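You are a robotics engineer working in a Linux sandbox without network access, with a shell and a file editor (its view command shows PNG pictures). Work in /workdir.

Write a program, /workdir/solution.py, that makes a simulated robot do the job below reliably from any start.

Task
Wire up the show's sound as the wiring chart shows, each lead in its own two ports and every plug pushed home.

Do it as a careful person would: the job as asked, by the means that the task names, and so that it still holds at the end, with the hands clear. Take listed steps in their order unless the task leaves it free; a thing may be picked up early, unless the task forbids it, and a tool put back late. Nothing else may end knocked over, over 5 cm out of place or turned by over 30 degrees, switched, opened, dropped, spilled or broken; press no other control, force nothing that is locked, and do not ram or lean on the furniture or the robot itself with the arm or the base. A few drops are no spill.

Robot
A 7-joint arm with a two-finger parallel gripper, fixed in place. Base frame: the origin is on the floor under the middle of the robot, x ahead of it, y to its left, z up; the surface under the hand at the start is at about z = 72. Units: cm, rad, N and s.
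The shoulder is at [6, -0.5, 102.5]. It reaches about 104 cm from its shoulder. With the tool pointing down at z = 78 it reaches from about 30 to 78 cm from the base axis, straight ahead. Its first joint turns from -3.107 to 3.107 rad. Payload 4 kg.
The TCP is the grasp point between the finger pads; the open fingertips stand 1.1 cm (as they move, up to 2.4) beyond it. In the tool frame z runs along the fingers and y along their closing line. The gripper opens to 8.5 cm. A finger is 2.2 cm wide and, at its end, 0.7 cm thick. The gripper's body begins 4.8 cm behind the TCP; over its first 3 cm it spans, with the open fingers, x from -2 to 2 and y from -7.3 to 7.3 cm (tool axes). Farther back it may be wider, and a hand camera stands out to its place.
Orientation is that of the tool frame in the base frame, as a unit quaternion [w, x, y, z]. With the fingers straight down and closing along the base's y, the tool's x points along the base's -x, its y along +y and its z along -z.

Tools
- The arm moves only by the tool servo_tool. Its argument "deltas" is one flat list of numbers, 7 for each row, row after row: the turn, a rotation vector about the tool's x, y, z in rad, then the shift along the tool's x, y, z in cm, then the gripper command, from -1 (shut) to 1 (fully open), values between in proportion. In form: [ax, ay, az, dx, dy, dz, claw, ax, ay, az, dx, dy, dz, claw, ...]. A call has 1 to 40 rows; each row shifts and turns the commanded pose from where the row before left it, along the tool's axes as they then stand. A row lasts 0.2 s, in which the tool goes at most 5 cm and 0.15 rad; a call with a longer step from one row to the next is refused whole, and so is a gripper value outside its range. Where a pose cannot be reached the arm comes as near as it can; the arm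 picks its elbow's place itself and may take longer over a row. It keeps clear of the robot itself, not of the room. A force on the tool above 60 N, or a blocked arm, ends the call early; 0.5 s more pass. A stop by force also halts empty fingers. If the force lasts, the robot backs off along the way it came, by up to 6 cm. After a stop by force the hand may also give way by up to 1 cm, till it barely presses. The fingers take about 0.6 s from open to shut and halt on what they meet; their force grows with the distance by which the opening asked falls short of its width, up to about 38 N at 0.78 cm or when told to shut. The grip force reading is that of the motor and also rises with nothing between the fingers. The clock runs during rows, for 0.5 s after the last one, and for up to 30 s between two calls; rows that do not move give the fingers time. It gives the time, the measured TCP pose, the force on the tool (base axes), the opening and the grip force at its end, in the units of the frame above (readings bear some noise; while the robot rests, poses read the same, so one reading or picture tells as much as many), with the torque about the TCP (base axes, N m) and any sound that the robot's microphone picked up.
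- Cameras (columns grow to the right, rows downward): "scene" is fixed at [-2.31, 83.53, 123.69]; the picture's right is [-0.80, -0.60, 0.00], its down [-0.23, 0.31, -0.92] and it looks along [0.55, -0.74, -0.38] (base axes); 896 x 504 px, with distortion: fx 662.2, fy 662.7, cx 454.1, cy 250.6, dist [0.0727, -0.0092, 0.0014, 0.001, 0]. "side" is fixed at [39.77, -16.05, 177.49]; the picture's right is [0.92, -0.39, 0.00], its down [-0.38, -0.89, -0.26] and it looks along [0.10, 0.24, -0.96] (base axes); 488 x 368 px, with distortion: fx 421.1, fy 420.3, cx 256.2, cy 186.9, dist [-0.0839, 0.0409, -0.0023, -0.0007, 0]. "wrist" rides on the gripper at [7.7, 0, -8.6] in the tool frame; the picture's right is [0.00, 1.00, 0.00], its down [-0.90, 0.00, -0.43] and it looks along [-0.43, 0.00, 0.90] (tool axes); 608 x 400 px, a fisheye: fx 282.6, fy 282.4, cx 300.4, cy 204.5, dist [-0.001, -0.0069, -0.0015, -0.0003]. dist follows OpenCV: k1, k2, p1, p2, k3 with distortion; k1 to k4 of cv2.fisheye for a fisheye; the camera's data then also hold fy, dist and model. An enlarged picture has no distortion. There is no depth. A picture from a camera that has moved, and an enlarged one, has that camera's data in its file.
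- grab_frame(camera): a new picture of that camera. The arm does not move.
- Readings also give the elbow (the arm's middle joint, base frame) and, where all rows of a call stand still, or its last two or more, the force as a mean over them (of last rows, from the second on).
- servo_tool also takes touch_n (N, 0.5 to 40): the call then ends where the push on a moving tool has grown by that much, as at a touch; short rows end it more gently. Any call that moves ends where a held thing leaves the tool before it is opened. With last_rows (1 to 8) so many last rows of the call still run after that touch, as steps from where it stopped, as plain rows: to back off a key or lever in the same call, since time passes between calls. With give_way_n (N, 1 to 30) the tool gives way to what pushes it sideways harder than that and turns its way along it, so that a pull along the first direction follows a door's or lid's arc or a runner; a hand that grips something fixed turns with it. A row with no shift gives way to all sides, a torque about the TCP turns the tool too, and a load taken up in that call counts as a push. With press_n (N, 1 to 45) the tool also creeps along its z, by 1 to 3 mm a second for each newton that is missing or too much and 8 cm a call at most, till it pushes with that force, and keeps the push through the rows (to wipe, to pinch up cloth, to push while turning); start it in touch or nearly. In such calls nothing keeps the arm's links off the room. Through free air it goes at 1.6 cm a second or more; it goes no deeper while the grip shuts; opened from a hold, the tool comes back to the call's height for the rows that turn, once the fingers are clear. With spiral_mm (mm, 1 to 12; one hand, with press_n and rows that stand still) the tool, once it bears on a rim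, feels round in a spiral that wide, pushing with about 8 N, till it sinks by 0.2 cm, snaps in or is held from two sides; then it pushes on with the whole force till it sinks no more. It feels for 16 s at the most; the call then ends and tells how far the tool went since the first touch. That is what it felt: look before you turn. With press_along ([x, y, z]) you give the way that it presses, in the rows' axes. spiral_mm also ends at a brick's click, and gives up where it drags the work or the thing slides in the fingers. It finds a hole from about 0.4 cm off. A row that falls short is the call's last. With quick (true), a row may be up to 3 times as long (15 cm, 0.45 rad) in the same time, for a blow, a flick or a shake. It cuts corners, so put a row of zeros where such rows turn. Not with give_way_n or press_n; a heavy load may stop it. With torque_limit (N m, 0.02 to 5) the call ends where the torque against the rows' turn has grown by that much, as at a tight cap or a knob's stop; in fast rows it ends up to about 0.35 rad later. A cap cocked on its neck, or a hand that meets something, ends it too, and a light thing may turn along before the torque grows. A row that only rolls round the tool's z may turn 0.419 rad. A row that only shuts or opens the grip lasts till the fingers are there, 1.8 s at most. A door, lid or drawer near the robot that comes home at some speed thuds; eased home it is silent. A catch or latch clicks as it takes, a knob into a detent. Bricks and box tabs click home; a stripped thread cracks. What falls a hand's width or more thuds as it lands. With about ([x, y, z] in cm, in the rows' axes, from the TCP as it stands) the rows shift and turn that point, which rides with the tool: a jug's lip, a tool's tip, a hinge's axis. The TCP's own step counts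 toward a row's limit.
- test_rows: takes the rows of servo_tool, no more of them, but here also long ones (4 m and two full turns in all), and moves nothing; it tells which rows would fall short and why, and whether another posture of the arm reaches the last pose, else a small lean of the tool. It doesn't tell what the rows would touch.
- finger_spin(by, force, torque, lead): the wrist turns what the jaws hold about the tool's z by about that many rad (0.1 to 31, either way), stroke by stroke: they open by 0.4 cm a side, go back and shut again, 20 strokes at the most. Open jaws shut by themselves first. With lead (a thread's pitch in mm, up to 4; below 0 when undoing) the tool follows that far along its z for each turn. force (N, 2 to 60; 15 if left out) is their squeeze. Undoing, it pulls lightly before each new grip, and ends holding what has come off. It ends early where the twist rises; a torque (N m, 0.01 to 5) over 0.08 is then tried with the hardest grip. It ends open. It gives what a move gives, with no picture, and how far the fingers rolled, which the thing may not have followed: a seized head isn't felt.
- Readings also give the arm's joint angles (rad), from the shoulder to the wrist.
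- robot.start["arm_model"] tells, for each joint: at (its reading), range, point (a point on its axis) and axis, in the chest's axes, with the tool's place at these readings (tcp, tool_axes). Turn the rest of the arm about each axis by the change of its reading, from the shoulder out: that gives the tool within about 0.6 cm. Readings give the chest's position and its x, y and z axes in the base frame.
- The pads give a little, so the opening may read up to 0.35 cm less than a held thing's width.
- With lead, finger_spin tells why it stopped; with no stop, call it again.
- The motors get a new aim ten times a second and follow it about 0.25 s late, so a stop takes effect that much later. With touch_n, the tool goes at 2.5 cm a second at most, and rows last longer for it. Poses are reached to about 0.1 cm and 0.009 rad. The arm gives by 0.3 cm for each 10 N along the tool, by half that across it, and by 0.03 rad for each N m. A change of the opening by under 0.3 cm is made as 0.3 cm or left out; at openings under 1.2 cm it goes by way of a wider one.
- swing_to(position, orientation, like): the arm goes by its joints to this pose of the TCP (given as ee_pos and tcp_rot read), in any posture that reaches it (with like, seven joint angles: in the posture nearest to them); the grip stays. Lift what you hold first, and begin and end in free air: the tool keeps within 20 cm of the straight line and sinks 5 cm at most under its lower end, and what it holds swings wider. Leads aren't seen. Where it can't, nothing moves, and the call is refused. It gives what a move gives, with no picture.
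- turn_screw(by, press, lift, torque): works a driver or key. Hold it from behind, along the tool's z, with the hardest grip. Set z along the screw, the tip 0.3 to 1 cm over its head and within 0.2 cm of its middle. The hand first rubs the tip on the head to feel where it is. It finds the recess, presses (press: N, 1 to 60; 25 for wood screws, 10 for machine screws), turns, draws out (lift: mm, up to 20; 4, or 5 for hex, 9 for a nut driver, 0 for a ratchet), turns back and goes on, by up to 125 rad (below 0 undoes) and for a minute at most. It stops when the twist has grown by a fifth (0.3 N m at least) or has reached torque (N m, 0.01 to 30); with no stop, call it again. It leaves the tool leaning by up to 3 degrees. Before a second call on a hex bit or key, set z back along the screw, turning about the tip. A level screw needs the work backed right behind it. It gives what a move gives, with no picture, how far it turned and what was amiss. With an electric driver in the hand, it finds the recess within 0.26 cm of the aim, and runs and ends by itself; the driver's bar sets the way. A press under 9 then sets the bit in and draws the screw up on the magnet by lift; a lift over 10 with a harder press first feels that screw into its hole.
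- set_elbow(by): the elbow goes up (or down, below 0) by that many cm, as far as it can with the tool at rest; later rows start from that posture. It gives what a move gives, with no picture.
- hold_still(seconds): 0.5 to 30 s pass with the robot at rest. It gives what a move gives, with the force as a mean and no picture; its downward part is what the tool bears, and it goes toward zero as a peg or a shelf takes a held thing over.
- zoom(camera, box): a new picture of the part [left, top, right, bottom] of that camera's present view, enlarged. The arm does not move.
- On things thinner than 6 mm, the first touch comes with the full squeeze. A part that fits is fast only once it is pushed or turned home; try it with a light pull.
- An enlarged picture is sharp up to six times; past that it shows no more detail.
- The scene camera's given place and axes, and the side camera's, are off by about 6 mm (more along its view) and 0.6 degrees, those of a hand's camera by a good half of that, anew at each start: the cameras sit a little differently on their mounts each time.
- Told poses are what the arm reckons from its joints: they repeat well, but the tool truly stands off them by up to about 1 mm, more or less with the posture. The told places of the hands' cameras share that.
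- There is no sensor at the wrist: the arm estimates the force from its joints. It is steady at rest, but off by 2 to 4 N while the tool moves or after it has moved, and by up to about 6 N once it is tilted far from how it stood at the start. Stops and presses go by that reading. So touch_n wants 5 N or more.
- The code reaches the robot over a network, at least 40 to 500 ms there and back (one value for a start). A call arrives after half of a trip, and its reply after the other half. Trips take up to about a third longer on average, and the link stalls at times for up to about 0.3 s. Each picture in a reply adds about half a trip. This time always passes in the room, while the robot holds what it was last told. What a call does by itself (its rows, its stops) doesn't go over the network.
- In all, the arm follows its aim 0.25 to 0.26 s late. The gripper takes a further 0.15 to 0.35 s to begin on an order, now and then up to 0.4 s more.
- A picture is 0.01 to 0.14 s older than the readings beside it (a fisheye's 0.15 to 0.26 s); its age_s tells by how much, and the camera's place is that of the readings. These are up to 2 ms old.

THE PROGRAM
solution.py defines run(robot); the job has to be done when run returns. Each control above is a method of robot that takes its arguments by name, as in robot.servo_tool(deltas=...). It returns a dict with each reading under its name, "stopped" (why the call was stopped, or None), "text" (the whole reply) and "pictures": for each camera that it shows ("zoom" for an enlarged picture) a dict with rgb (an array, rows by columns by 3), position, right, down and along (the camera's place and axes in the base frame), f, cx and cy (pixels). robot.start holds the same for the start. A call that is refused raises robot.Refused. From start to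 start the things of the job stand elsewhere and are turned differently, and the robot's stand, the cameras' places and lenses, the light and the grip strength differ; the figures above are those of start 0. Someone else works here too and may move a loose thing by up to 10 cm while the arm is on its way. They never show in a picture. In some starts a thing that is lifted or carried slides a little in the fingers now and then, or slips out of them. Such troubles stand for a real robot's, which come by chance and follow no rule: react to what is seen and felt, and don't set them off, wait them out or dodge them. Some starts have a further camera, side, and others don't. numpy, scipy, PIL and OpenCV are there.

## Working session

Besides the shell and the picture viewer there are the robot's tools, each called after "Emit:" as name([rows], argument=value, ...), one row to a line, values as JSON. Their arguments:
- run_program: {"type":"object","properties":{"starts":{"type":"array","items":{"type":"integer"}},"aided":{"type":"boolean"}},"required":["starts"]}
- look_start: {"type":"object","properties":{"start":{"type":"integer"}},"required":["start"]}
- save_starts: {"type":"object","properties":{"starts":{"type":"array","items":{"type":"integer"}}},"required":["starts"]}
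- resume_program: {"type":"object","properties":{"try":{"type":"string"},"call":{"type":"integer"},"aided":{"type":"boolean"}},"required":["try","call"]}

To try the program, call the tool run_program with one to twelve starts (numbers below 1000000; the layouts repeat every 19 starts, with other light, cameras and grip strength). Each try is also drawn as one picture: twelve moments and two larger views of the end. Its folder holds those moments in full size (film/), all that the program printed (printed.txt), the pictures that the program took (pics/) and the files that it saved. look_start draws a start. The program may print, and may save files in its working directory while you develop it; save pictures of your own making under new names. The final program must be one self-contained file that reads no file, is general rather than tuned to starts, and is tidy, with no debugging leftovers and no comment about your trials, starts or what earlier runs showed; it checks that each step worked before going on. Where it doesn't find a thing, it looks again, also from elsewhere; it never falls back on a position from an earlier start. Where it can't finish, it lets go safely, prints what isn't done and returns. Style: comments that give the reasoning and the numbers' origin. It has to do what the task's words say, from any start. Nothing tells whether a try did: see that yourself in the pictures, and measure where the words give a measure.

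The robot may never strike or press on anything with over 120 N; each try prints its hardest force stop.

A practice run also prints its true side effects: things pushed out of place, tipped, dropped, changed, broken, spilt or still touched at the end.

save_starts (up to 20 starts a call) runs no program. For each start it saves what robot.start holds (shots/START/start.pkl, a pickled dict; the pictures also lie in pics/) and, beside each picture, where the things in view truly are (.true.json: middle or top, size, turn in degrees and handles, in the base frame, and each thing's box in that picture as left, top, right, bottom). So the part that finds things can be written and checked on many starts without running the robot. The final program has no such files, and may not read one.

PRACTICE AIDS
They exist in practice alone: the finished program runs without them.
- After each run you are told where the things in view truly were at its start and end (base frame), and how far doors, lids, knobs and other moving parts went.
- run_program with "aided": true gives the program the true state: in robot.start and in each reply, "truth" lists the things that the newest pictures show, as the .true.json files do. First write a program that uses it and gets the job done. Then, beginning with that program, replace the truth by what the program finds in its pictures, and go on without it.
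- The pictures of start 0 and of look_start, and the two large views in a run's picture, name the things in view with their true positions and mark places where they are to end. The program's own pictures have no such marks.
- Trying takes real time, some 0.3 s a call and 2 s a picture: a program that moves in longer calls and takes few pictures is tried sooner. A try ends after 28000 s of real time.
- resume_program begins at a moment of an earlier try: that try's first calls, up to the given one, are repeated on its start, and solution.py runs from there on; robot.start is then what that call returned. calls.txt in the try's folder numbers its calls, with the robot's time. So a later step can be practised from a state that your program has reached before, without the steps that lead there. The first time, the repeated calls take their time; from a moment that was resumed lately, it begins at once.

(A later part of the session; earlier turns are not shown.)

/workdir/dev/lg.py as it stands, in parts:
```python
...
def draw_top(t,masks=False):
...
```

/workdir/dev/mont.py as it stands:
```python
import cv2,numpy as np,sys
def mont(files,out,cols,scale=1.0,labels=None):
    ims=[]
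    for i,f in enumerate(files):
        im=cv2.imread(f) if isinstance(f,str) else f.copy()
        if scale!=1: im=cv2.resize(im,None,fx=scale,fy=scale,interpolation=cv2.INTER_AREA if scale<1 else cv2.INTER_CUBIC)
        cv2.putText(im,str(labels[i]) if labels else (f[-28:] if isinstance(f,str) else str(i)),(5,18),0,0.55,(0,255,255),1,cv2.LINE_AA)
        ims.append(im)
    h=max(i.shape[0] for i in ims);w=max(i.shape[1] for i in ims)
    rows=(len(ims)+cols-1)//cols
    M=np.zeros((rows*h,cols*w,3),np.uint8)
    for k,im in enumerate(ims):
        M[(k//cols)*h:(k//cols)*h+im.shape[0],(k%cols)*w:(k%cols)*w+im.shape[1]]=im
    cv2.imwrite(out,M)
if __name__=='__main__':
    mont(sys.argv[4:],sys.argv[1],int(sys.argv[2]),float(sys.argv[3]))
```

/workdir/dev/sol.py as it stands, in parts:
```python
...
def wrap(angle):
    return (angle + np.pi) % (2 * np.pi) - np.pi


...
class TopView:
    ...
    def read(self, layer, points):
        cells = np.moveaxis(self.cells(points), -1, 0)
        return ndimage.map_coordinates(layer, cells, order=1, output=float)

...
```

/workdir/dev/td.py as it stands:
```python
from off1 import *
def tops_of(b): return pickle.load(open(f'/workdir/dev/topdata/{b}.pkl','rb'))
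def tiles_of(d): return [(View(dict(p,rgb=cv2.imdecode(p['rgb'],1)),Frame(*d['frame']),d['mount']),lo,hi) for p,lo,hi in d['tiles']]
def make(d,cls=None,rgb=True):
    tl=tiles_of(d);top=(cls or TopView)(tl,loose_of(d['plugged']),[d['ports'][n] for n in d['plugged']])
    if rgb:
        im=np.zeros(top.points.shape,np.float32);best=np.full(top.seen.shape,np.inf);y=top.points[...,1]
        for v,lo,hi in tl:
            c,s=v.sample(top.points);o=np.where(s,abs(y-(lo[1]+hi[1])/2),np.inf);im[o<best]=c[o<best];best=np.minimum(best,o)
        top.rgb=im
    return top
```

```bash
cd /workdir; cat dev/src/g_work.py
```

```text
# ------------------------------------------------------------------------------ the work

# Gaps between barrel and port, in cm.  FLUSH is just over the error of measure_gap.  A port's
# catch snaps at about CATCH, and a plug that rubs in its hole may stick there.
FLUSH, CATCH = 0.05, 0.17
TOUCH = 12      # N; well over the force reading's error, which is up to 6
SNAG = 15       # N; more than a lead's drag, and far less than tears a cord
STEPS = 60      # twelve plugs, with four more steps for each


def raised(pose, back, height):
    """The pose, moved so that it is at least that far before the boxes and that high."""
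    return np.r_[min(pose[0], -back), pose[1], max(pose[2], height), pose[3:]]


class Job:
    """Takes the plugs to their ports, one by one."""

    def __init__(self, arm, desk, wiring):
        self.arm, self.desk, self.wiring = arm, desk, wiring
        self.planner = Planner(arm, desk)
        self.colours = {name: colour for colour, ends in wiring.items() for name in ends}
        self.sizes = {colour: MINI if desk.ports[ends[0]][1] > 0 else JACK
                      for colour, ends in wiring.items()}
        self.tries = dict.fromkeys(wiring, 0)       # steps spent on a lead since it last got on
        self.heard = set()                          # ports whose catch was heard to snap
        self.troubles = 0

    def open_ports(self, colour):
        return [name for name in self.wiring[colour] if name not in self.desk.plugged]

    def outer_port(self, colour):
        return max(self.open_ports(colour), key=lambda name: abs(self.desk.ports[name][1]))

    def anchor(self, colour):
        """The place of the port that already holds one end of this lead, or None."""
        names = [name for name in self.wiring[colour] if name in self.desk.plugged]
        return self.desk.ports[names[0]] if names else None

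    def is_home(self, name):
        gap = self.desk.plugged.get(name)
        return gap is not None and gap < (CATCH if name in self.heard else FLUSH)

    # Getting about.

    def is_clear(self, way, margin):
        """Whether the hand keeps that margin through the poses, or what it has at their ends."""
        poses = []
        for a, b in zip(way, way[1:]):
            # A pose every 1.5 cm; a turn counts at the camera, 12 cm from the fingertips.
            length = np.linalg.norm((b - a) * (1, 1, 1, 12, 12, 12))
            poses.append(np.linspace(a, b, 2 + int(length / 1.5)))
        clear = self.desk.clearance(np.concatenate(poses), self.arm.opening)
        return clear.min() > min(margin, clear[0] - 0.1, clear[-1] - 0.1)

    def travel(self, goal):
        """Take the empty hand to a pose, straight or else by way of a height above the boxes."""
        arm = self.arm
        up, over = raised(arm.aim, 4, 18), raised(goal, 4, 18)
        for way in ([goal], [over, goal], [up, goal], [up, over, goal]):
            if self.is_clear([arm.aim, *way], 1.5) and arm.can(*way):
                break
        else:
            self.tidy_posture(goal)
            way = [over, goal]
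            if not arm.can(*way):
                raise Trouble("a pose is out of reach")
        if not arm.arrive(*way):
            self.rise()
            raise Trouble("the arm was stopped on its way")

    def rise(self):
        """Lift the empty hand gently, to a height that no cord reaches from its ports.

        A loop of cord can catch round the fingertips, and a pull only tightens it.  It drops
        off when the hand goes low and towards the ports, which gives it slack.
        """
        arm = self.arm
        for aside in (0, -6, 12, -6):
            arm.move(raised(arm.aim, 8, 26), step=2, touch_n=TOUCH)
            slack = np.r_[-10, arm.aim[1] + aside, 7, arm.aim[3], 0, 0]
            caught = arm.reply["stopped"]
            if not (caught and self.is_clear([arm.aim, slack], 1.0) and arm.can(slack)):
                return
            say('SLACK')
            arm.move(slack, rest=STILL)

    def tidy_posture(self, near):
        """Go by the joints into the plain posture, high up and far from the boxes."""
        arm = self.arm
        arm.move(raised(arm.aim, 6, 26))
        arm.swing(np.r_[-15, np.clip(near[1], -28, 28), 28, near[3], 0, 0])

    # Looking.

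    def tile(self, low, high, height, yaw=0.0, x=None):
        """A view of a part of the table from above it, or from that x, with the part's corners."""
        low, high = np.maximum(low, (-STRIP - 1, -99)), np.minimum(high, (0, 99))
        corners = grid((low[0], high[0] + 0.3), (low[1], high[1]), [0])
        middle = (low + high) / 2
        pose = viewing_pose(self.arm, corners, (x or min(middle[0], -6), middle[1], height), yaw)
        self.travel(pose)
        if height > 30 and not self.arm.is_plain():
            # Up here the posture can be put right.  If not, the view is just as good.
            with contextlib.suppress(self.arm.robot.Refused):
                self.arm.swing(pose)
            self.travel(pose)
        return self.arm.look(corners), low, high

    def top_view(self, tiles):
        loose = {colour: (size, len(self.open_ports(colour)))
                 for colour, size in self.sizes.items() if self.open_ports(colour)}
        note('top', tiles=[(len(_SPY.log), t[0].picture, t[1], t[2]) for t in tiles], plugged=dict(self.desk.plugged))
        return TopView(tiles, loose, self.desk.plugged_ports())

    def scan(self):
        """The whole table before the boxes, in overlapping tiles.

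        After each trouble the camera changes between two sets of places.  The second is
        farther back, and so sees under the plugs that are in their ports.
        """
        if self.troubles % 2 == 0:
            stations, half, x = (27, -2, -31), 17, None
        else:
            stations, half, x = (33, 11, -12, -36), 14, -23
        return self.top_view([self.tile((-STRIP - 1, y - half), (0, y + half), 38, x=x)
                              for y in stations[::1 if self.arm.aim[1] > 0 else -1]])

    def look_again(self, grasp):
        """A close view of a plug that is about to be taken, and the plug as seen in it."""
        plug = grasp.plug
        tile = self.tile(plug.middle[:2] - 6, plug.middle[:2] + 6, 27, grasp.pose[3])
        top = self.top_view([tile])
        for seen in top.plugs:
            if seen.colour == plug.colour and np.linalg.norm(seen.middle - plug.middle) < 1.1:
                return top, seen
        self.planner.failed.append(grasp)
        raise Trouble(f"the {plug.colour} plug is not where it was seen")

    def gap_at(self, name):
        """How far the plug in this port stands out, or None if none is seen from three sides."""
        port = self.desk.ports[name]
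        patch = port + grid((-6.5, 0.5), (-2.5, 2.5), (-1, 1))
        for aside in (0, -7, 7):
            self.travel(viewing_pose(self.arm, patch, port + (-6, aside, 24)))
            note('seat', name=name)
            gap = measure_gap(self.arm.look(patch), port, self.sizes[self.colours[name]])
            say('GAP', name, gap, FIT)
            if gap is not None:
                return gap
        return None

    # Handling.

    @contextlib.contextmanager
    def holding(self, grasp):
        """Take hold of a thing on the table.  Whatever happens then, let go in the end."""
        arm = self.arm
        arm.opening = grasp.opening
        self.planner.failed.append(grasp)       # if the place comes up again, this didn't work
        self.travel(grasp.above(7))
        try:
            if not (arm.arrive(grasp.above(1.6), step=1.5, touch_n=TOUCH)
                    and arm.move(grasp.pose, step=0.6, rest=2, touch_n=TOUCH)):
                raise Trouble("the arm was stopped over the table")
            # The arm is soft: on a cord, 0.45 cm thick, it stays high and feels next to nothing.
            if arm.measured()[2] > grasp.pose[2] + (0.3 if grasp.kind == "cord" else 0.2):
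                raise Trouble("a finger came down on something")
            if grasp.kind in ("cord", "barrel"):
                # A little lower still.  That puts some 5 N on a cord, and keeps leaning fingers
                # on the table as they shut.
                arm.move(shifted(grasp.pose, (0, 0, -0.12)), rest=1)
            if grasp.kind in ("plug", "barrel"):
                self.feel_barrel(grasp.plug.size[0])
            if grasp.kind != "cord":
                arm.grip(0.0)
                self.check_grip(CORD_R if grasp.kind == "edge" else grasp.plug.size[0])
            yield
        finally:
            self.let_go(grasp.opening and grasp.opening + 0.4)

    def feel_barrel(self, radius):
        """Close the fingers gently to just over a barrel's width, to feel that it is alone.

        A cord beside it adds 0.2 to 0.3 cm, and the reading is good to 0.06.  Under the full
        squeeze that cord is a wedge, which shoots the barrel out and jolts the hand.  The
        fingers go by their least steps, 0.3 cm.
        """
        arm, loose = self.arm, 2 * radius + 0.1
        for opening in np.arange(loose, arm.opening - 0.2, 0.3)[::-1]:
            arm.grip(opening)
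        arm.move(arm.aim, rest=2)       # a step's call may end before the fingers are at rest
        say('FEEL', loose, arm.reply['opening'], arm.reply['grip_force'])
        if arm.reply["opening"] > loose + 0.09:
            raise Trouble("something is caught between a finger and the barrel")

    def is_held(self, radius):
        # The pads give, so the reading may be up to 0.35 short (the task's figure).
        return -0.35 < self.arm.reply["opening"] - 2 * radius < 0.15

    def check_grip(self, radius):
        if not self.is_held(radius):
            opening = self.arm.reply["opening"]
            raise Trouble(f"the fingers are {opening:.2f} cm apart, not {2 * radius:.2f}")

    def let_go(self, opening):
        """Open the fingers, if they have closed on something, and draw them straight back."""
        arm = self.arm
        if opening > arm.opening + 0.5:
            arm.grip(opening)
        arm.aim = arm.measured()
        # At a port the fingers first leave the box, lest they scrape up its front.
        away = shifted(arm.aim, (-0.5 * (arm.aim[0] > -3 and arm.aim[2] > 2), 0, 0))
        arm.move(away, shifted(away, -7 * tool_axes(away)[:, 2]), step=2)

    def shift(self, top, grasp):
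        """Get a plug out into the open, by its barrel or by its cord."""
        arm, plug = self.arm, grasp.plug
        if grasp.kind == "barrel":      # there is little room round it, so look closely
            rough, grasp = grasp, self.planner.barrel_pinch(*self.look_again(grasp))
            if grasp is None:
                self.planner.failed.append(rough)
                raise Trouble("seen from close by, the plug can't be pinched")
            grasp.plug = plug
            self.planner.set_goal(top, top.trace(plug), grasp, self.anchor(plug.colour))
            way = [grasp.above(HOP)] + [shifted(grasp.goal, (0, 0, z)) for z in (HOP, 0.2)]
        else:
            way = [shifted(grasp.goal, (0, 0, -0.12))]
        say('SHIFT', grasp.kind, plug.colour, plug.middle[:2], np.degrees(wrap(plug.yaw)), 'at', grasp.pose[:3], np.degrees(wrap(grasp.pose[3:])), 'behind', grasp.behind, 'cost', grasp.cost, 'by', (grasp.goal - grasp.pose)[:2], np.degrees(grasp.goal[3] - grasp.pose[3]))
        with self.holding(grasp):
            if not (self.is_clear([arm.aim, *way], 0.3) and arm.can(*way)):
                raise Trouble("no way to an open place was found")
            arm.move(*way, step=0.6, touch_n=SNAG)      # the next look tells how far it got
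        self.rise()

    def haul(self, grasp):
        """Get a plug that hangs over the table's edge back onto the table.

        Sliding its cord wouldn't do: let go, it runs back under the plug's weight.
        """
        arm = self.arm
        way = self.planner.hoisting_way(grasp, self.anchor(grasp.plug.colour))
        say('HAUL', grasp.plug.colour, grasp.pose[:3], np.degrees(grasp.pose[3:]), *[np.r_[p[:3], np.degrees(p[4:])].round() for p in way[1:]])
        with self.holding(grasp):
            for pose in way:
                if not (self.is_clear([arm.aim, pose], 0.5)
                        and arm.move(pose, step=1.0, touch_n=SNAG)):
                    raise Trouble(f"the {grasp.plug.colour} cord could not be hauled up")
        self.rise()

    def carry(self, first, last):
        """Take a plug through the first poses, turn it well away from the boxes and go on
        through the last ones.  It passes over the cords that arch out of the ports."""
        arm = self.arm
        for x, z in ((-10, 6.5), (-8, 8), (-13, 6.5), (-7, 12), (-10, 16)):
            out, turned = [np.r_[min(p[0], x), p[1], z, p[3:]] for p in (first[-1], last[0])]
            for middle in ([turned], [out, turned]):
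                way = [*first, *middle, *last]
                if self.is_clear([first[-1], *middle, last[0]], 1.0) and arm.can(*way):
                    if not arm.arrive(*way, step=2.5):
                        raise Trouble("the plug slipped out, or the arm was stopped")
                    return
        raise Trouble("no way was found to carry the plug")

    def press(self, name, force, spiral):
        """Push the plug in the fingers into that port; True if it was heard to snap in.

        With a spiral, so many mm wide, the robot feels its own way.  With none it keeps to
        a line for 3 s.  As the wrist yields, the fingertips swing round it, and only a line
        along the chord of that arc keeps them at the port's height and the plug straight.
        """
        arm = self.arm

        def push(rows, newtons, along, **options):
            return arm.call("servo_tool", deltas=arm.deltas([np.zeros(6)] * rows), press_n=newtons,
                            press_along=along.tolist(), **options)["text"]

        if spiral:
            text = push(3, force, tool_axes(arm.aim)[0], spiral_mm=spiral)
        else:
            # The push is eased off in the end, or the hand would spring at the box on letting
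            # go.  8 N is more than the force reading's error, so the plug is never pulled.
            chord = np.array([np.cos(SAG / 2), 0, np.sin(SAG / 2)])
            text = push(15, force, chord) + push(10, 8, chord)
        arm.aim = arm.measured()
        if "snap" in text:
            self.heard.add(name)
        return "snap" in text

    def before_port(self, hold, port, back):
        """The hand's pose that has the barrel's front that far before the port."""
        roll = self.planner.port_roll(hold, port, slack=0.4)
        if roll is None:
            raise Trouble("the port can't be reached with the plug held like this")
        return self.arm.unwound(hold.pose(port - (back, 0, 0), roll))

    def line_up(self, grasp, hold, port):
        """Measure the plug in the fingers, and set its pin 1.5 cm before the port.

        It may have lain askew on a cord, or have slid on the way.  Gives the new hold.
        """
        arm, size = self.arm, grasp.plug.size
        for _ in range(3):
            self.check_grip(size[0])
            ends = hold.at(np.array([-BARREL - SLEEVE, size[2] + 1.2]))
            note('hand', hold=hold, plug=grasp.plug, pose=arm.measured())
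            view = arm.look(placed(arm.measured(), np.r_[ends - (0, 1.5, 0), ends + (0, 1.5, 0)]))
            seen = measure_hold(view, arm.measured(), hold, size) or hold
            change, hold = np.linalg.norm(seen.at(size[2]) - hold.at(size[2])), seen
            say('HOLD', FIT, 'change', change, 'tilt', np.degrees(hold.tilt), hold.front)
            if change < 0.3:        # within the reach of the spiral
                break
            arm.arrive(self.before_port(hold, port, size[2] + 1.5), step=1.2)
        return hold

    def insert(self, grasp, hold, name):
        """From before the port, feel for the hole with the pin and push it in."""
        arm, port, pin = self.arm, self.desk.ports[name], grasp.plug.size[2]
        for spiral in (3, 6):
            hold = self.line_up(grasp, hold, port)
            arm.move(self.before_port(hold, port, pin + 0.3), step=1.2)
            if self.press(name, PUSH, spiral):
                return
            say('NOSNAP', placed(arm.aim, hold.front[None])[0] - port)
            if placed(arm.aim, hold.front[None])[0, 0] > 0.5 - pin:     # in, but not home
                return
            again = self.before_port(hold, port, pin + 1.5)
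            arm.arrive(shifted(arm.aim, (-1, 0, 0)), again, step=1.2)
        raise Trouble("the pin did not find the hole")

    def plug_in(self, rough, name):
        """Take a plug from the table to the port of that name."""
        arm, port = self.arm, self.desk.ports[name]
        top, plug = self.look_again(rough)
        grasp = self.planner.for_plugging(top, plug, port)
        if grasp is None or grasp.cost > rough.cost + 2:
            self.planner.failed.append(rough)
            raise Trouble("seen from close by, the plug can't be taken")
        say('GRASP', plug.colour, name, plug.middle[:2], grasp.pose[:3], np.degrees(wrap(grasp.pose[3:])), grasp.opening, 'cost', grasp.cost)
        pin = plug.size[2]
        with self.holding(grasp):
            grasp.pose = arm.measured()
            hold, lifted = grasp.hold(), [grasp.above(6)]
            from_tip = np.arange(0, pin + 1, 0.1)
            over_pin = top.read(top.heights(plug), plug.at(BARREL / 2 + pin - from_tip))
            crossed = from_tip[over_pin > 0]
            if len(crossed):
                # Draw the pin out from under the cord that crosses it, or it would hook it.
                back = np.r_[-(crossed.max() + 0.7) * heading(plug.yaw), 0, 0, 0]
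                say('BACKOUT', back[:2])
                if self.is_clear([arm.aim, grasp.above(0.3) + back], 0.3):
                    lifted = [grasp.above(0.3) + back, grasp.above(6) + back]
            try:
                self.carry(lifted, [self.before_port(hold, port, pin + 1.5)])
                self.insert(grasp, hold, name)
            except Trouble:
                say('PUTBACK')
                if self.is_held(plug.size[0]) and arm.aim[2] > 2:   # lay it back, don't drop it
                    self.carry([shifted(arm.aim, (-3, 0, 0))], [grasp.above(6), grasp.above(0.5)])
                raise
        self.desk.plugged[name] = None
        self.see_home(name)
        self.planner.failed.remove(grasp)
        self.tries[plug.colour] = 0

    def push_home(self, name, gap, spiral):
        """Take a plug that stands out of its port again, and push it as hard as a plug needs.

        The hand starts with more tilt, as it sags more, and near the barrel's rear, as that
        may slide.  Gives False if the fingers find no barrel there.
        """
        arm, tilt, radius = self.arm, rad(23), self.sizes[self.colours[name]][0]
        hold = Hold(Hold((0, 0, -0.45), tilt).at(BARREL / 2 + 0.9), tilt)
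        del self.desk.plugged[name]     # no obstacle, for now
        try:
            pose = self.before_port(hold, self.desk.ports[name], gap)
            arm.opening = 2.4
            self.travel(shifted(pose, -7 * tool_axes(pose)[:, 2]))
            empty = arm.arrive(pose, step=1.5) and arm.grip(0.0) < radius
            if self.is_held(radius):
                self.press(name, HARD_PUSH, spiral)
                say('AGAIN', name, gap, spiral, name in self.heard, arm.force().round())
            self.let_go(2.4)
        finally:
            self.desk.plugged[name] = gap
        return not empty

    def see_home(self, name):
        """Look at a port, and push its plug till it is seen to be flush.

        One whose catch wasn't heard gets a push in any case.  There are three pushes at the
        most, the second of the other kind.
        """
        for pushes in range(4):
            gap = self.desk.plugged[name] = self.gap_at(name)
            if gap is None or gap > CATCH:
                self.heard.discard(name)        # it has come out of its catch since
            sure = pushes > 0 or name in self.heard
            if gap is not None and (pushes == 3 or (sure and gap < FLUSH)):
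                return
            if gap is None or not self.push_home(name, gap, spiral=3 * (pushes == 1)):
                del self.desk.plugged[name]
                raise Trouble(f"there is no plug in {name}")

    # Choosing.

    def fetch(self, top, colour):
        """Deal with a lead whose loose plug isn't seen."""
        tries, anchor = self.tries[colour], self.anchor(colour)
        if tries == 1:
            raise Trouble(f"no {colour} plug is seen")     # so first look from elsewhere
        if tries % 4 == 3:      # now and then, see whether it is in its port after all
            for name in self.open_ports(colour):
                if self.gap_at(name) is not None:
                    return self.see_home(name)
        # The cord also ends at the plug that is in; its barrel is 2 cm before the port.
        ends = [end for end in top.cord_ends(colour, self.sizes[colour])
                if anchor is None or abs(plan(end.middle - anchor) + 2) > 4]
        say('ENDS', colour, [end.middle[:2].round(1) for end in ends])
        grasp = least_cost(self.planner.edge_pinch(top, end)
                           for end in ends if end.middle[0] < 1 - STRIP)
        if grasp:
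            return self.haul(grasp)
        grasp = ends and self.planner.for_shifting(top, ends[tries % len(ends)], anchor)
        if not grasp:
            raise Trouble(f"neither a {colour} plug nor a hold on its cord is seen")
        self.shift(top, grasp)

    def step(self):
        """Look at the table and do the next thing that brings a plug to its port."""
        top = self.scan()
        # Where faint plugs have led to nothing, they are set aside for a while.
        loose = {colour: [plug for plug in top.plugs if plug.colour == colour
                          and (plug.score > SURE or self.tries[colour] % 4 < 2)]
                 for colour in self.wiring if self.open_ports(colour)}
        say('SCAN', ' '.join('%s(%.1f %.1f %d %.2f)' % (p.colour[0], *p.middle[:2], np.degrees(wrap(p.yaw)), p.score) for p in top.plugs))

        def urgency(colour):
            # Every lead first gets one end in, after which it can't fall off the table.  The
            # outermost ports go first, so that no plug has to cross a cord that is tied
            # down.  Then the plugs nearest the boxes follow, before more cords arch over
            # them.  One that is cramped there can't wait.  A lead that keeps giving trouble
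            # is put off.
            nearest = max((plug.middle[0] for plug in loose[colour]), default=0)
            put_off = self.tries[colour] // 6
            if self.anchor(colour) is None:
                return put_off, 1, -abs(self.desk.ports[self.outer_port(colour)][1])
            return put_off, 0 if nearest > -6.5 else 2, -nearest

        colour = min(loose, key=urgency)
        self.tries[colour] += 1
        plugs = loose[colour]
        if not plugs:
            return self.fetch(top, colour)
        # The first plug is best the one nearer the table's edge, and goes to the outer port:
        # that way its cord drags the second plug least, and not over the edge.
        name = self.outer_port(colour)
        outermost = min(plug.middle[0] for plug in plugs)

        def best(grasps):
            return min(filter(None, grasps), default=None, key=lambda grasp: (
                grasp.cost + min(0.15 * (grasp.plug.middle[0] - outermost), 0.6)
                + 2 * (grasp.plug.score < SURE)))

        port, anchor = self.desk.ports[name], self.anchor(colour)
        grasp = best(self.planner.for_plugging(top, plug, port) for plug in plugs)
        if grasp is None or grasp.cost > 2:
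            shift = best(self.planner.for_shifting(top, plug, anchor) for plug in plugs)
            say('costs', colour, grasp and grasp.cost, shift and (shift.kind, round(shift.cost, 2)))
            if shift and (grasp is None or shift.cost < grasp.cost):
                return self.shift(top, shift)
        if grasp is None:
            raise Trouble(f"no hold on the {colour} lead is found")
        self.plug_in(grasp, name)

    def work(self):
        """Plug everything in, then look at each port again: later cords tug at earlier plugs."""
        for _ in range(STEPS):
            try:
                if len(self.desk.plugged) < len(self.colours):
                    self.step()
                    continue
                for name in self.desk.ports:
                    self.see_home(name)
                break
            except (Trouble, self.arm.robot.Refused) as trouble:
                say('TROUBLE', trouble)
                print(f"A step did not work: {trouble}.")
                self.troubles += 1

    def undone(self):
        """A line for each port that isn't as the chart shows."""
        return [f"the {colour} plug in {name} is not seen to be home" if name in self.desk.plugged
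                else f"no {colour} plug is in {name}"
                for name, colour in self.colours.items() if not self.is_home(name)]


def run(robot):
    arm = Arm(robot)
    try:
        desk = Desk(find_ports(arm))
        note('ports', ports=desk.ports)
        wiring = read_chart(arm)
        say('CHART', wiring == WIRING or wiring)
    except (Trouble, robot.Refused) as trouble:
        print(f"Not done: nothing is plugged in, as {trouble}.")
        return
    job = Job(arm, desk, wiring)
    job.work()
    arm.move(raised(arm.aim, 10, 25))       # clear of the boxes and the cords
    undone = job.undone()
    if undone:
        print(f"Not done: {'; '.join(undone)}.")
    else:
        print("All six leads are plugged in as the chart shows.")
```

```bash
cd /workdir; cat dev/debug.py dev/off1.py dev/mktops.py dev/t5.py; ls dev/topdata; nproc
```

```text
# ---- development harness (not part of the final program)
import pickle as _pk, time as _tm, traceback as _tb
_OUT = open('debug.txt', 'w')
def say(*a):
    print(*[x.round(2) if isinstance(x, np.ndarray) else round(float(x), 2) if isinstance(x, float) else x for x in a], file=_OUT, flush=True)
class _Spy:
    def __init__(s, robot):
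        s._r = robot; s.log = []; s.Refused = robot.Refused; s.start = robot.start; s.t0 = _tm.time(); s.clock = 0
    def __getattr__(s, name):
        f = getattr(s._r, name)
        def g(**k):
            r = f(**k); n = len(s.log) + 1
            s.log.append((name, k, r))
            if 'ee_pos' in r:
                s.clock = r['clock']
                extra = [l for l in r['text'].split('\n') if not l.startswith(('clock','ee_pos','tcp_rot','wrist_force','mean force','moment','opening','grip_force','joint','elbow','chest'))]
                a = globals().get('_ARM'); p = ''
                if a is not None:
                    a.reply = r; m = a.measured(); p = '%s %s F%s' % (m[:3].round(2), np.degrees(wrap(m[3:])).round(0), a.force().round(0))
                say('  #%d %s t=%.0f/%.0f %s o=%.2f q=%s %s %s' % (n, name[:5], r['clock'], _tm.time() - s.t0, p, r['opening'], np.round(r['joint angles'], 1), {x: y for x, y in k.items() if x in ('press_n','spiral_mm','touch_n')} or '', ' | '.join(extra)[:330]))
            elif name == 'test_rows':
                if 'every row' not in r['text']: say('  #%d test: %s' % (n, r['text'][:200].replace('\n', ' | ')))
            else: say('  #%d %s' % (n, name))
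            return r
        return g
_init = Arm.__init__
def _spy_init(self, robot):
    _init(self, robot); globals()['_ARM'] = self
Arm.__init__ = _spy_init
_NOTES = []
def note(kind, **k):
    _NOTES.append((kind, len(_SPY.log), {a: (dict(vars(b)) if hasattr(b, '__dict__') else b) for a, b in k.items()}))
_run = run
def run(robot):
    np.set_printoptions(suppress=True, linewidth=200)
    global _SPY
    _SPY = spy = _Spy(robot)
    try: _run(spy)
    except Exception: say(_tb.format_exc()); print(_tb.format_exc()[-300:])
    a = globals().get('_ARM')
    _pk.dump(dict(start=robot.start, log=spy.log, notes=_NOTES, frame=a and (*a.frame.origin[:2], a.frame.yaw), mount=a and a.mount), open('log.pkl', 'wb'))
from lg import *
import sol,glob
class R:
    Refused=Exception
    def __init__(s,L):s.start=L['start']
def arm_of(L):
    a=Arm(R(L));a.use_frame(L['F']);a.mount=L['mount'];return a
def ports_of(L):
    for k,n,d in L['notes']:
        if k=='ports':return d['ports']
    return {k:np.array([0,v,4.]) for k,v in PORT_PATTERN.items()}
SIZES={c:MINI if c in('red','blue','yellow') else JACK for c in COLOURS}
W={"red": ("HOST OUT", "MIXER IN 2"), "blue": ("GUEST OUT", "MIXER IN 3"), "yellow": ("STOVE OUT", "MIXER IN 1"),
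          "white": ("MIXER A", "RECORDER A"), "green": ("MIXER B", "RECORDER B"), "orange": ("MIXER MON", "SPEAKER IN")}
def loose_of(pl):return {c:(SIZES[c],sum(n not in pl for n in W[c])) for c in W if any(n not in pl for n in W[c])}
def tops(L):
    "list of (call number, tiles, plugged)"
    return [(n,[(View(p,L['F'],L['mount']),lo,hi) for _,p,lo,hi in k['tiles']],k['plugged']) for kd,n,k in L['notes'] if kd=='top']
def build(L,t):
    ports=ports_of(L);top=TopView(t[1],loose_of(t[2]),[ports[n] for n in t[2]])
    rgb=np.zeros(top.points.shape,np.float32);best=np.full(top.seen.shape,np.inf);y=top.points[...,1]
    for v,lo,hi in t[1]:
        c,s=v.sample(top.points);o=np.where(s,abs(y-(lo[1]+hi[1])/2),np.inf);rgb[o<best]=c[o<best];best=np.minimum(best,o)
    top.rgb=rgb;return top
def top_at(L,n,wide=None):
    ts=[t for t in tops(L) if t[0]<=n and (wide is None or (len(t[1])>1)==wide)]
    return build(L,ts[-1])
"""mktops.py RUN... : keep only the table views of these logs, compressed"""
from off1 import *
import os
for r in sys.argv[1:]:
    b=os.path.basename(r)
    if os.path.exists(f'/workdir/dev/topdata/{b}.pkl') or not os.path.exists(r+'/log.pkl'): continue
    try: L=load(r)
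    except Exception as e: continue
    P=ports_of(L);out=[]
    for kd,n,k in L['notes']:
        if kd=='top':
            out.append(dict(run=b,call=n,plugged=k['plugged'],ports=P,frame=L['frame'],mount=L['mount'],tiles=[(dict(p,rgb=cv2.imencode('.png',p['rgb'],[cv2.IMWRITE_PNG_COMPRESSION,1])[1]),lo,hi) for _,p,lo,hi in k['tiles']]))
    pickle.dump(out,open(f'/workdir/dev/topdata/{b}.pkl','wb'));print(b,len(out),end='; ',flush=True);del L

WIRING = {"red": ("HOST OUT", "MIXER IN 2"), "blue": ("GUEST OUT", "MIXER IN 3"), "yellow": ("STOVE OUT", "MIXER IN 1"),
          "white": ("MIXER A", "RECORDER A"), "green": ("MIXER B", "RECORDER B"), "orange": ("MIXER MON", "SPEAKER IN")}

028_start24.pkl
028_start26.pkl
028_start27.pkl
028_start31.pkl
028_start33.pkl
028_start34.pkl
028_start35.pkl
028_start38.pkl
028_start39.pkl
028_start45.pkl
031_start41.pkl
031_start44.pkl
031_start48.pkl
031_start52.pkl
031_start53.pkl
031_start56.pkl
031_start58.pkl
031_start64.pkl
033_start133.pkl
033_start135.pkl
033_start137.pkl
033_start138.pkl
033_start141.pkl
033_start142.pkl
033_start144.pkl
033_start145.pkl
033_start146.pkl
033_start149.pkl
033_start150.pkl
033_start151.pkl
042_start212.pkl
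042_start213.pkl
052_start213.pkl
053_start229.pkl
053_start230.pkl
053_start231.pkl
053_start232.pkl
053_start233.pkl
053_start234.pkl
053_start235.pkl
053_start236.pkl
053_start237.pkl
053_start240.pkl
062_start400.pkl
062_start403.pkl
062_start406.pkl
064_start401.pkl
064_start404.pkl
064_start417.pkl
2
```

```bash
cd /workdir/dev; cat lg.py | head -60; cat > ov1.py <<'E'
from td import *
T=tops_of('064_start417')
scans=[d for d in T if len(d['tiles'])>1]
print(len(T),len(scans))
for i,d in enumerate(scans[:30]):
    t=make(d)
    print(i,d['call'],len(d['plugged']),' '.join('%s(%.1f %.1f %d %.2f)' % (p.colour[0], *p.middle[:2], np.degrees(wrap(p.yaw)), p.score) for p in t.plugs))
    if i in (0,1,len(scans)-1,25):
        cv2.imwrite(f'chk/ov_{i}.png',np.vstack([draw_top(t),draw_top(t,True)])[...,::-1])
E
time python3 ov1.py; ls chk | grep ov_
```

```text
import sys,time,pickle;sys.path.insert(0,'/workdir/dev')
from sol import *
from mont import mont
np.set_printoptions(suppress=True,linewidth=200)
def load(run):
    L=pickle.load(open(run+'/log.pkl','rb'));L['F']=Frame(*L['frame']);return L
def view(L,n):
    "picture of call number n (1-based)"
    return View(L['log'][n-1][2]['pictures']['zoom'],L['F'],L['mount'])
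def after(L,kind):
    return [(view(L,n+1),k) for kd,n,k in L['notes'] if kd==kind]
def bgr(a):return np.ascontiguousarray(np.clip(a,0,255).astype(np.uint8)[...,::-1])
BGR={'red':(0,0,255),'orange':(0,140,255),'yellow':(0,255,255),'green':(0,200,0),'blue':(255,80,0),'white':(255,255,255)}
def draw_top(t,masks=False):
    im=bgr(t.rgb) if hasattr(t,'rgb') else np.zeros(t.points.shape)
    if masks:
        im=np.full_like(im,90).astype(float)
        for c,l in t.layers.items():im+=l[...,None]*(np.array(BGR[c])-90)
        im*=1-t.dark[...,None];im[~t.seen]=(60,0,60);im=np.clip(im,0,255).astype(np.uint8)
    im=np.ascontiguousarray(im[::-1,::-1]);H,W=im.shape[:2]
    t.px=px=lambda p:(int(round(W-1-t.cells(p)[1])),int(round(H-1-t.cells(p)[0])))
    for p in t.plugs:
        l=np.cross([0,0,1],heading(p.yaw))*p.size[0]
        cv2.polylines(im,[np.array([px(p.at(a)+b*l) for a,b in((1.4,1),(1.4,-1),(-1.4,-1),(-1.4,1))])],True,(255,0,255),1)
        cv2.line(im,px(p.at(1.4)),px(p.at(1.4+p.size[2])),(255,0,255));cv2.putText(im,'%s%.2f'%(p.colour[0],p.score),px(p.middle+[.9,1.5,0]),0,.4,(255,255,0))
    return im
75 60
0 77 0 r(-12.3 16.1 -102 1.00) r(-16.0 16.9 -102 1.00) b(-12.6 4.4 -62 0.98) b(-16.0 2.6 -62 0.94) y(-7.3 14.5 -108 0.99) y(-3.7 13.3 -109 0.90) w(-25.1 -0.5 90 1.00) w(-21.3 -0.5 90 1.00) g(-4.8 -9.0 85 0.98) g(-0.9 -9.4 82 0.79) o(-12.0 -10.0 86 0.96) o(-15.8 -9.7 86 0.93)
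1 112 1 r(-12.1 27.4 -87 0.99) b(-12.6 4.4 -62 0.98) b(-16.0 2.6 -61 0.95) y(-7.3 14.5 -109 0.98) y(-3.7 13.3 -109 0.89) w(-25.1 -0.5 90 1.00) w(-21.3 -0.5 90 1.00) g(-4.8 -9.1 85 0.98) g(-1.0 -9.4 83 0.80) o(-12.1 -10.0 85 0.92) o(-15.8 -9.7 85 0.83)
2 150 2 r(-12.1 27.5 -87 0.99) b(-12.6 4.3 -62 0.98) b(-16.0 2.6 -62 0.93) y(-7.3 14.5 -109 0.99) y(-3.7 13.3 -109 0.83) w(-25.1 -0.5 90 1.00) w(-21.3 -0.5 90 1.00) g(-4.8 -9.1 85 0.98) g(-1.0 -9.4 83 0.82)
3 167 2 r(-12.2 27.4 -87 0.98) b(-16.0 2.6 -62 0.99) b(-12.6 4.3 -62 0.99) y(-7.2 14.6 -108 0.86) y(-3.8 13.4 -106 0.72) w(-21.3 -0.5 90 0.76) w(-25.1 -0.4 88 0.72) g(-4.8 -9.0 85 0.93) g(-1.1 -9.3 83 0.70)
4 180 2 r(-12.2 27.5 -87 0.99) b(-12.6 4.4 -62 0.98) b(-16.0 2.6 -62 0.93) y(-7.3 14.5 -109 0.98) y(-3.7 13.3 -108 0.87) w(-21.4 -0.5 89 1.00) w(-25.1 -0.5 90 1.00) g(-4.8 -9.1 85 0.98) g(-1.0 -9.4 82 0.82)
5 210 2 r(-12.1 27.4 -87 0.98) b(-12.6 4.3 -62 0.99) b(-16.0 2.5 -62 0.99) y(-7.3 14.5 -109 0.85) y(-3.6 13.3 -102 0.75) w(-21.3 -0.4 91 0.73) w(-25.1 -0.4 90 0.71) g(-4.8 -9.0 85 0.92) g(-0.8 -9.3 83 0.69)
6 227 2 r(-12.1 27.4 -87 0.99) b(-12.6 4.4 -62 0.97) b(-16.0 2.6 -61 0.94) y(-7.3 14.5 -109 0.98) y(-3.7 13.3 -109 0.91) w(-25.2 -0.5 90 1.00) w(-21.3 -0.5 90 1.00) g(-4.8 -9.1 85 0.98) g(-1.0 -9.4 83 0.81)
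7 248 2 r(-12.2 27.4 -87 0.98) b(-16.0 2.6 -62 0.99) b(-12.6 4.3 -61 0.99) y(-7.3 14.6 -109 0.84) y(-3.6 13.4 -102 0.75) w(-21.3 -0.4 89 0.71) w(-25.1 -0.4 89 0.71) g(-4.8 -9.0 84 0.93) g(-0.8 -9.3 83 0.69)
8 266 2 r(-12.1 27.4 -87 0.99) b(-12.6 4.4 -62 0.98) b(-16.0 2.6 -61 0.95) y(-7.3 14.5 -109 0.99) y(-3.7 13.3 -109 0.93) w(-25.2 -0.5 90 1.00) w(-21.3 -0.5 89 1.00) g(-4.8 -9.1 85 0.98) g(-1.0 -9.4 81 0.81)
9 297 3 r(-12.1 27.5 -87 0.86) b(-15.5 9.6 -72 0.98) y(-7.3 14.5 -109 0.98) y(-3.7 13.3 -109 0.89) w(-21.3 -0.5 89 1.00) w(-25.1 -0.5 91 0.99) g(-4.7 -9.1 85 0.98) g(-1.0 -9.4 82 0.81)
10 334 4 r(-12.1 27.5 -87 0.86) b(-15.6 9.6 -72 0.97) y(-7.3 14.5 -108 0.99) y(-3.7 13.3 -110 0.85) w(-21.4 -0.5 90 1.00) w(-25.2 -0.5 90 1.00) g(-2.0 -11.8 76 0.96)
11 357 4 r(-12.2 27.5 -87 0.86) b(-15.6 9.6 -72 0.99) y(-7.3 14.5 -108 0.99) y(-3.7 13.3 -109 0.84) w(-25.1 -0.5 90 1.00) w(-21.3 -0.6 90 1.00) g(-8.6 -12.6 86 0.97)
12 389 5 r(-12.1 27.5 -88 0.86) b(-15.6 9.6 -72 0.99) y(-7.2 14.5 -108 0.98) y(-3.7 13.3 -108 0.85) w(-21.9 -6.3 95 1.00) g(-8.6 -12.6 85 0.97)
13 422 6 r(-12.2 27.4 -84 0.87) b(-15.6 9.6 -72 0.98) y(-3.6 13.2 -102 0.86) w(-21.9 -6.3 95 1.00) g(-8.6 -12.6 86 0.97)
14 452 6 r(-12.2 27.4 -84 0.84) b(-15.6 9.6 -72 0.98) y(-7.4 12.0 -87 0.95) w(-21.9 -6.3 95 1.00) g(-8.6 -12.6 86 0.97)
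15 485 7 r(-12.3 27.4 -84 0.88) b(-15.5 9.6 -73 0.99) w(-21.9 -6.3 95 1.00) g(-8.6 -12.6 85 0.97)
16 520 8 r(-12.2 27.4 -84 0.87) b(-15.5 9.6 -73 0.98) w(-20.7 -3.5 112 1.00)
17 546 8 r(-12.3 27.3 -83 0.86) b(-15.6 9.5 -73 0.99)
18 559 8 r(-12.3 27.3 -83 0.87) b(-15.5 9.6 -73 0.99) w(-20.7 -3.5 113 1.00)
19 578 8 r(-17.2 16.8 -88 0.85) b(-11.2 3.1 -67 0.98)
20 599 8 r(-17.2 16.8 -88 0.86) b(-11.1 3.2 -67 0.99) w(-20.7 -2.8 106 1.00)
21 631 9 r(-17.1 16.7 -90 0.99) w(-20.7 -2.8 107 0.94)
22 664 10 w(-20.7 -2.8 106 1.00)
23 699 11 
24 730 11 
25 751 11 
26 775 11 
27 798 11 
28 822 11 
29 845 11 o(-7.8 -22.2 65 0.41)
ov_0.png
ov_1.png
ov_25.png
real	0m23.841s
user	0m23.015s
sys	0m1.321s
```

View /workdir/dev/chk/ov_25.png

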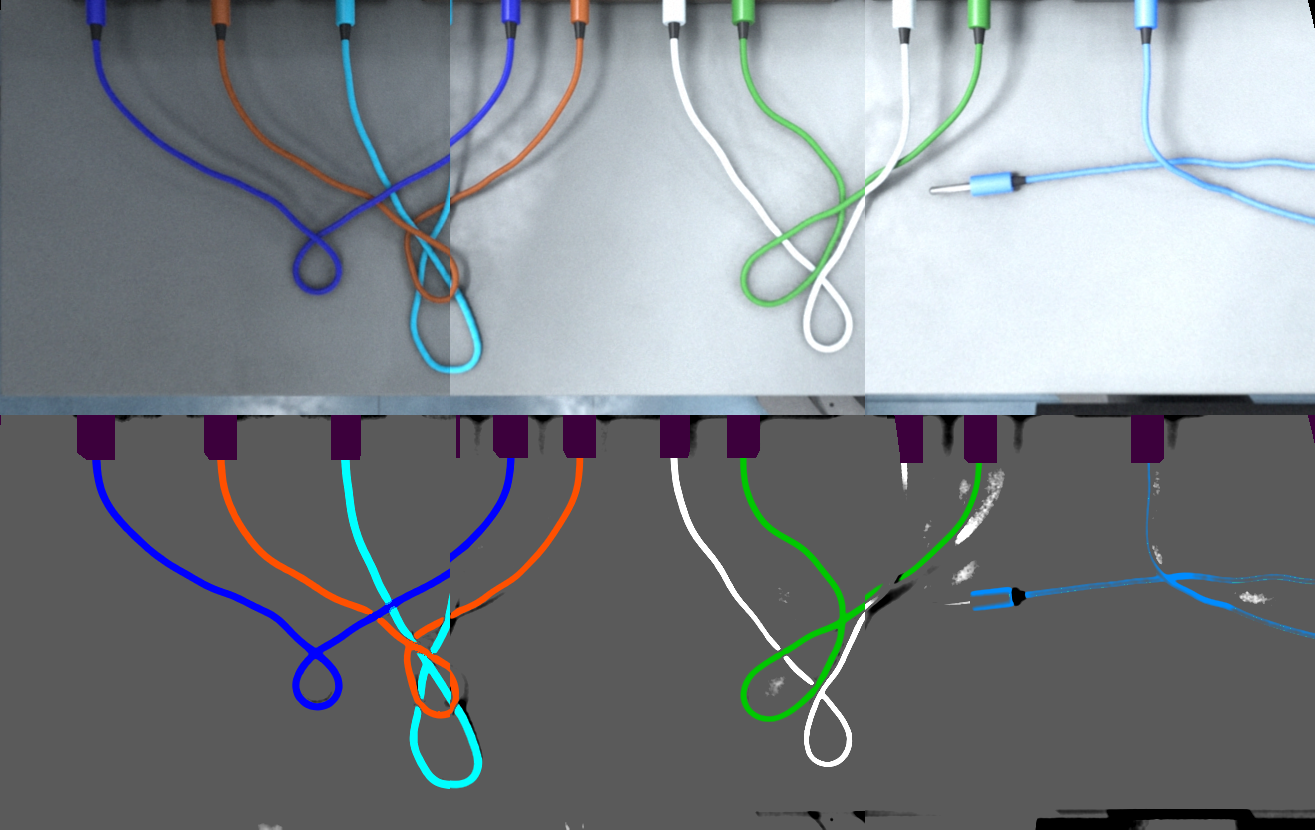

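View /workdir/dev/chk/ov_0.png

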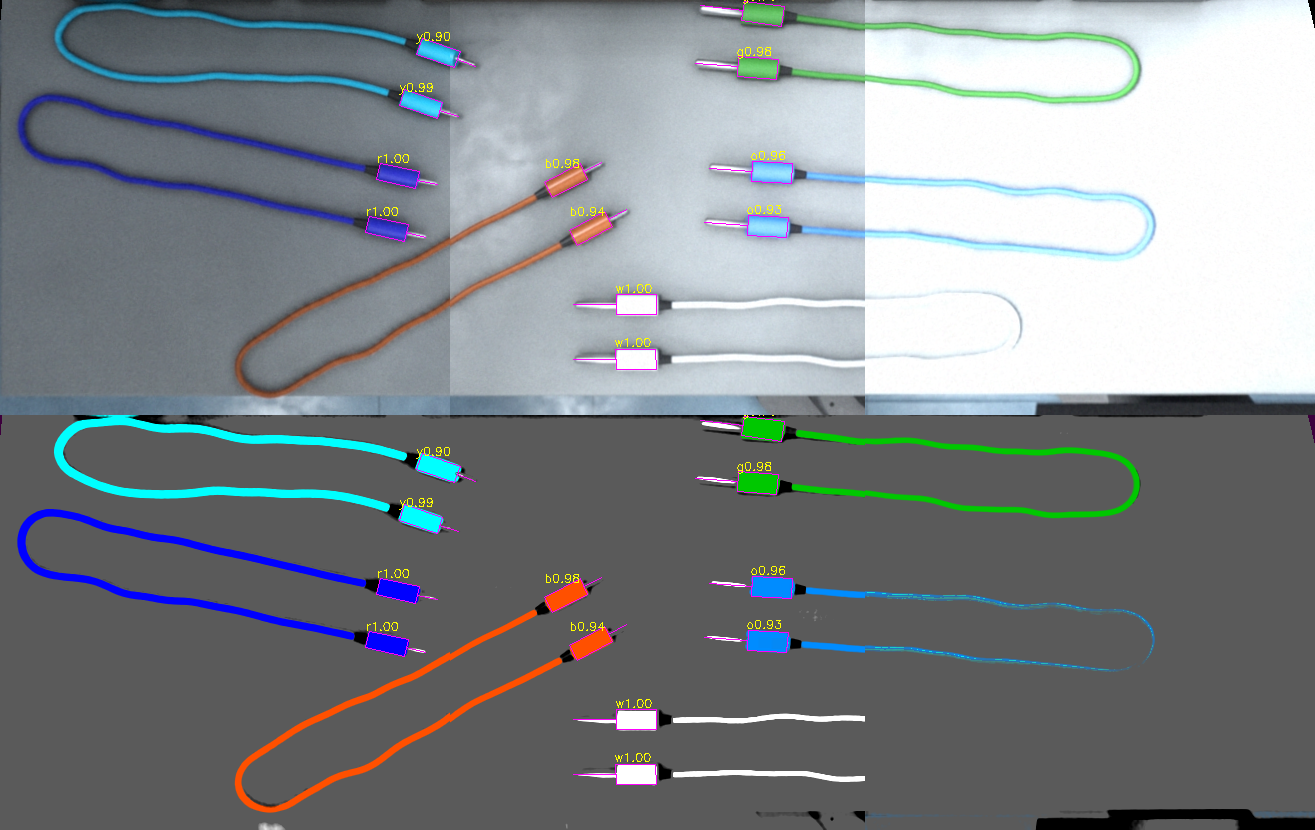

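```bash
cd /workdir/dev; cat > ov2.py <<'E'
from td import *
T=tops_of('064_start417')
scans=[d for d in T if len(d['tiles'])>1]
for i in (24,25):
    t=make(scans[i])
    for y in (-24.5,):
        # find barrel
        pts=np.array([[x,y,0.6] for x in np.arange(-14.6,-11.3,0.14)])
        c=np.stack([t.read(t.rgb[...,k],pts) for k in range(3)],1)
        print(i);print(np.c_[pts[:,0],c,t.read(t.layers['orange'],pts),t.read(t.layers['yellow'],pts)].round(2))
    cv2.imwrite(f'chk/ov_{i}.png',np.vstack([draw_top(t),draw_top(t,True)])[:,800:])
cv2.imwrite('chk/ov.png',np.hstack([cv2.imread(f'chk/ov_{i}.png')[:828,:500] for i in (24,25)]))
E
python3 ov2.py
```

```text
24
[[-14.6  246.94 238.73 231.53   0.     0.  ]
 [-14.46 247.98 239.98 230.76   0.     0.  ]
 [-14.32 247.71 239.22 229.86   0.     0.  ]
 [-14.18 250.98 242.45 234.16   0.     0.  ]
 [-14.04 248.8  241.   230.08   0.     0.  ]
 [-13.9  248.63 240.49 229.84   0.     0.  ]
 [-13.76 249.41 241.51 231.92   0.     0.  ]
 [-13.62 245.43 237.55 226.86   0.     0.  ]
 [-13.48 248.   240.   229.22   0.     0.  ]
 [-13.34 250.43 242.39 232.71   0.     0.  ]
 [-13.2  253.63 246.06 235.55   0.     0.  ]
 [-13.06 254.31 248.41 237.61   0.     0.  ]
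 [-12.92 254.33 248.76 237.33   0.     0.  ]
 [-12.78 254.59 249.06 237.86   0.     0.  ]
 [-12.64 254.92 247.59 237.31   0.     0.  ]
 [-12.5  254.41 248.61 238.33   0.     0.  ]
 [-12.36 254.41 249.63 239.22   0.     0.  ]
 [-12.22 254.   248.12 238.63   0.     0.  ]
 [-12.08 255.   248.57 239.49   0.     0.  ]
 [-11.94 253.49 245.49 236.43   0.     0.  ]
 [-11.8  254.67 248.39 237.88   0.     0.  ]
 [-11.66 254.49 248.   239.51   0.     0.  ]
 [-11.52 254.29 250.29 239.88   0.     0.  ]
 [-11.38 253.18 247.61 238.39   0.     0.  ]]
25
[[-14.6  242.98 234.1  223.29   0.     0.  ]
 [-14.46 243.88 237.88 227.1    0.     0.  ]
 [-14.32 241.31 232.29 221.65   0.     0.  ]
 [-14.18 240.65 231.8  220.14   0.     0.  ]
 [-14.04 234.51 225.63 213.43   0.     0.  ]
 [-13.9  223.39 211.04 203.18   0.     0.  ]
 [-13.76 227.63 196.9  174.88   0.     0.  ]
 [-13.62 248.71 194.22 134.82   0.68   0.  ]
 [-13.48 255.   216.41 142.12   0.68   0.  ]
 [-13.34 255.   233.08 165.86   0.22   0.  ]
 [-13.2  255.   245.   182.14   0.     0.  ]
 [-13.06 254.71 250.49 192.94   0.     0.  ]
 [-12.92 253.49 248.63 194.27   0.     0.  ]
 [-12.78 254.59 241.43 181.29   0.     0.  ]
 [-12.64 254.49 225.33 155.16   0.42   0.  ]
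 [-12.5  254.8  203.08 123.63   0.95   0.  ]
 [-12.36 249.51 176.78 105.43   1.     0.  ]
 [-12.22 232.71 186.41 156.     0.19   0.  ]
 [-12.08 219.86 205.49 194.06   0.     0.  ]
 [-11.94 225.45 214.22 204.51   0.     0.  ]
 [-11.8  233.69 222.67 211.98   0.     0.  ]
 [-11.66 235.31 224.43 214.82   0.     0.  ]
 [-11.52 236.82 228.69 217.41   0.     0.  ]
 [-11.38 242.98 233.04 223.27   0.     0.  ]]
```

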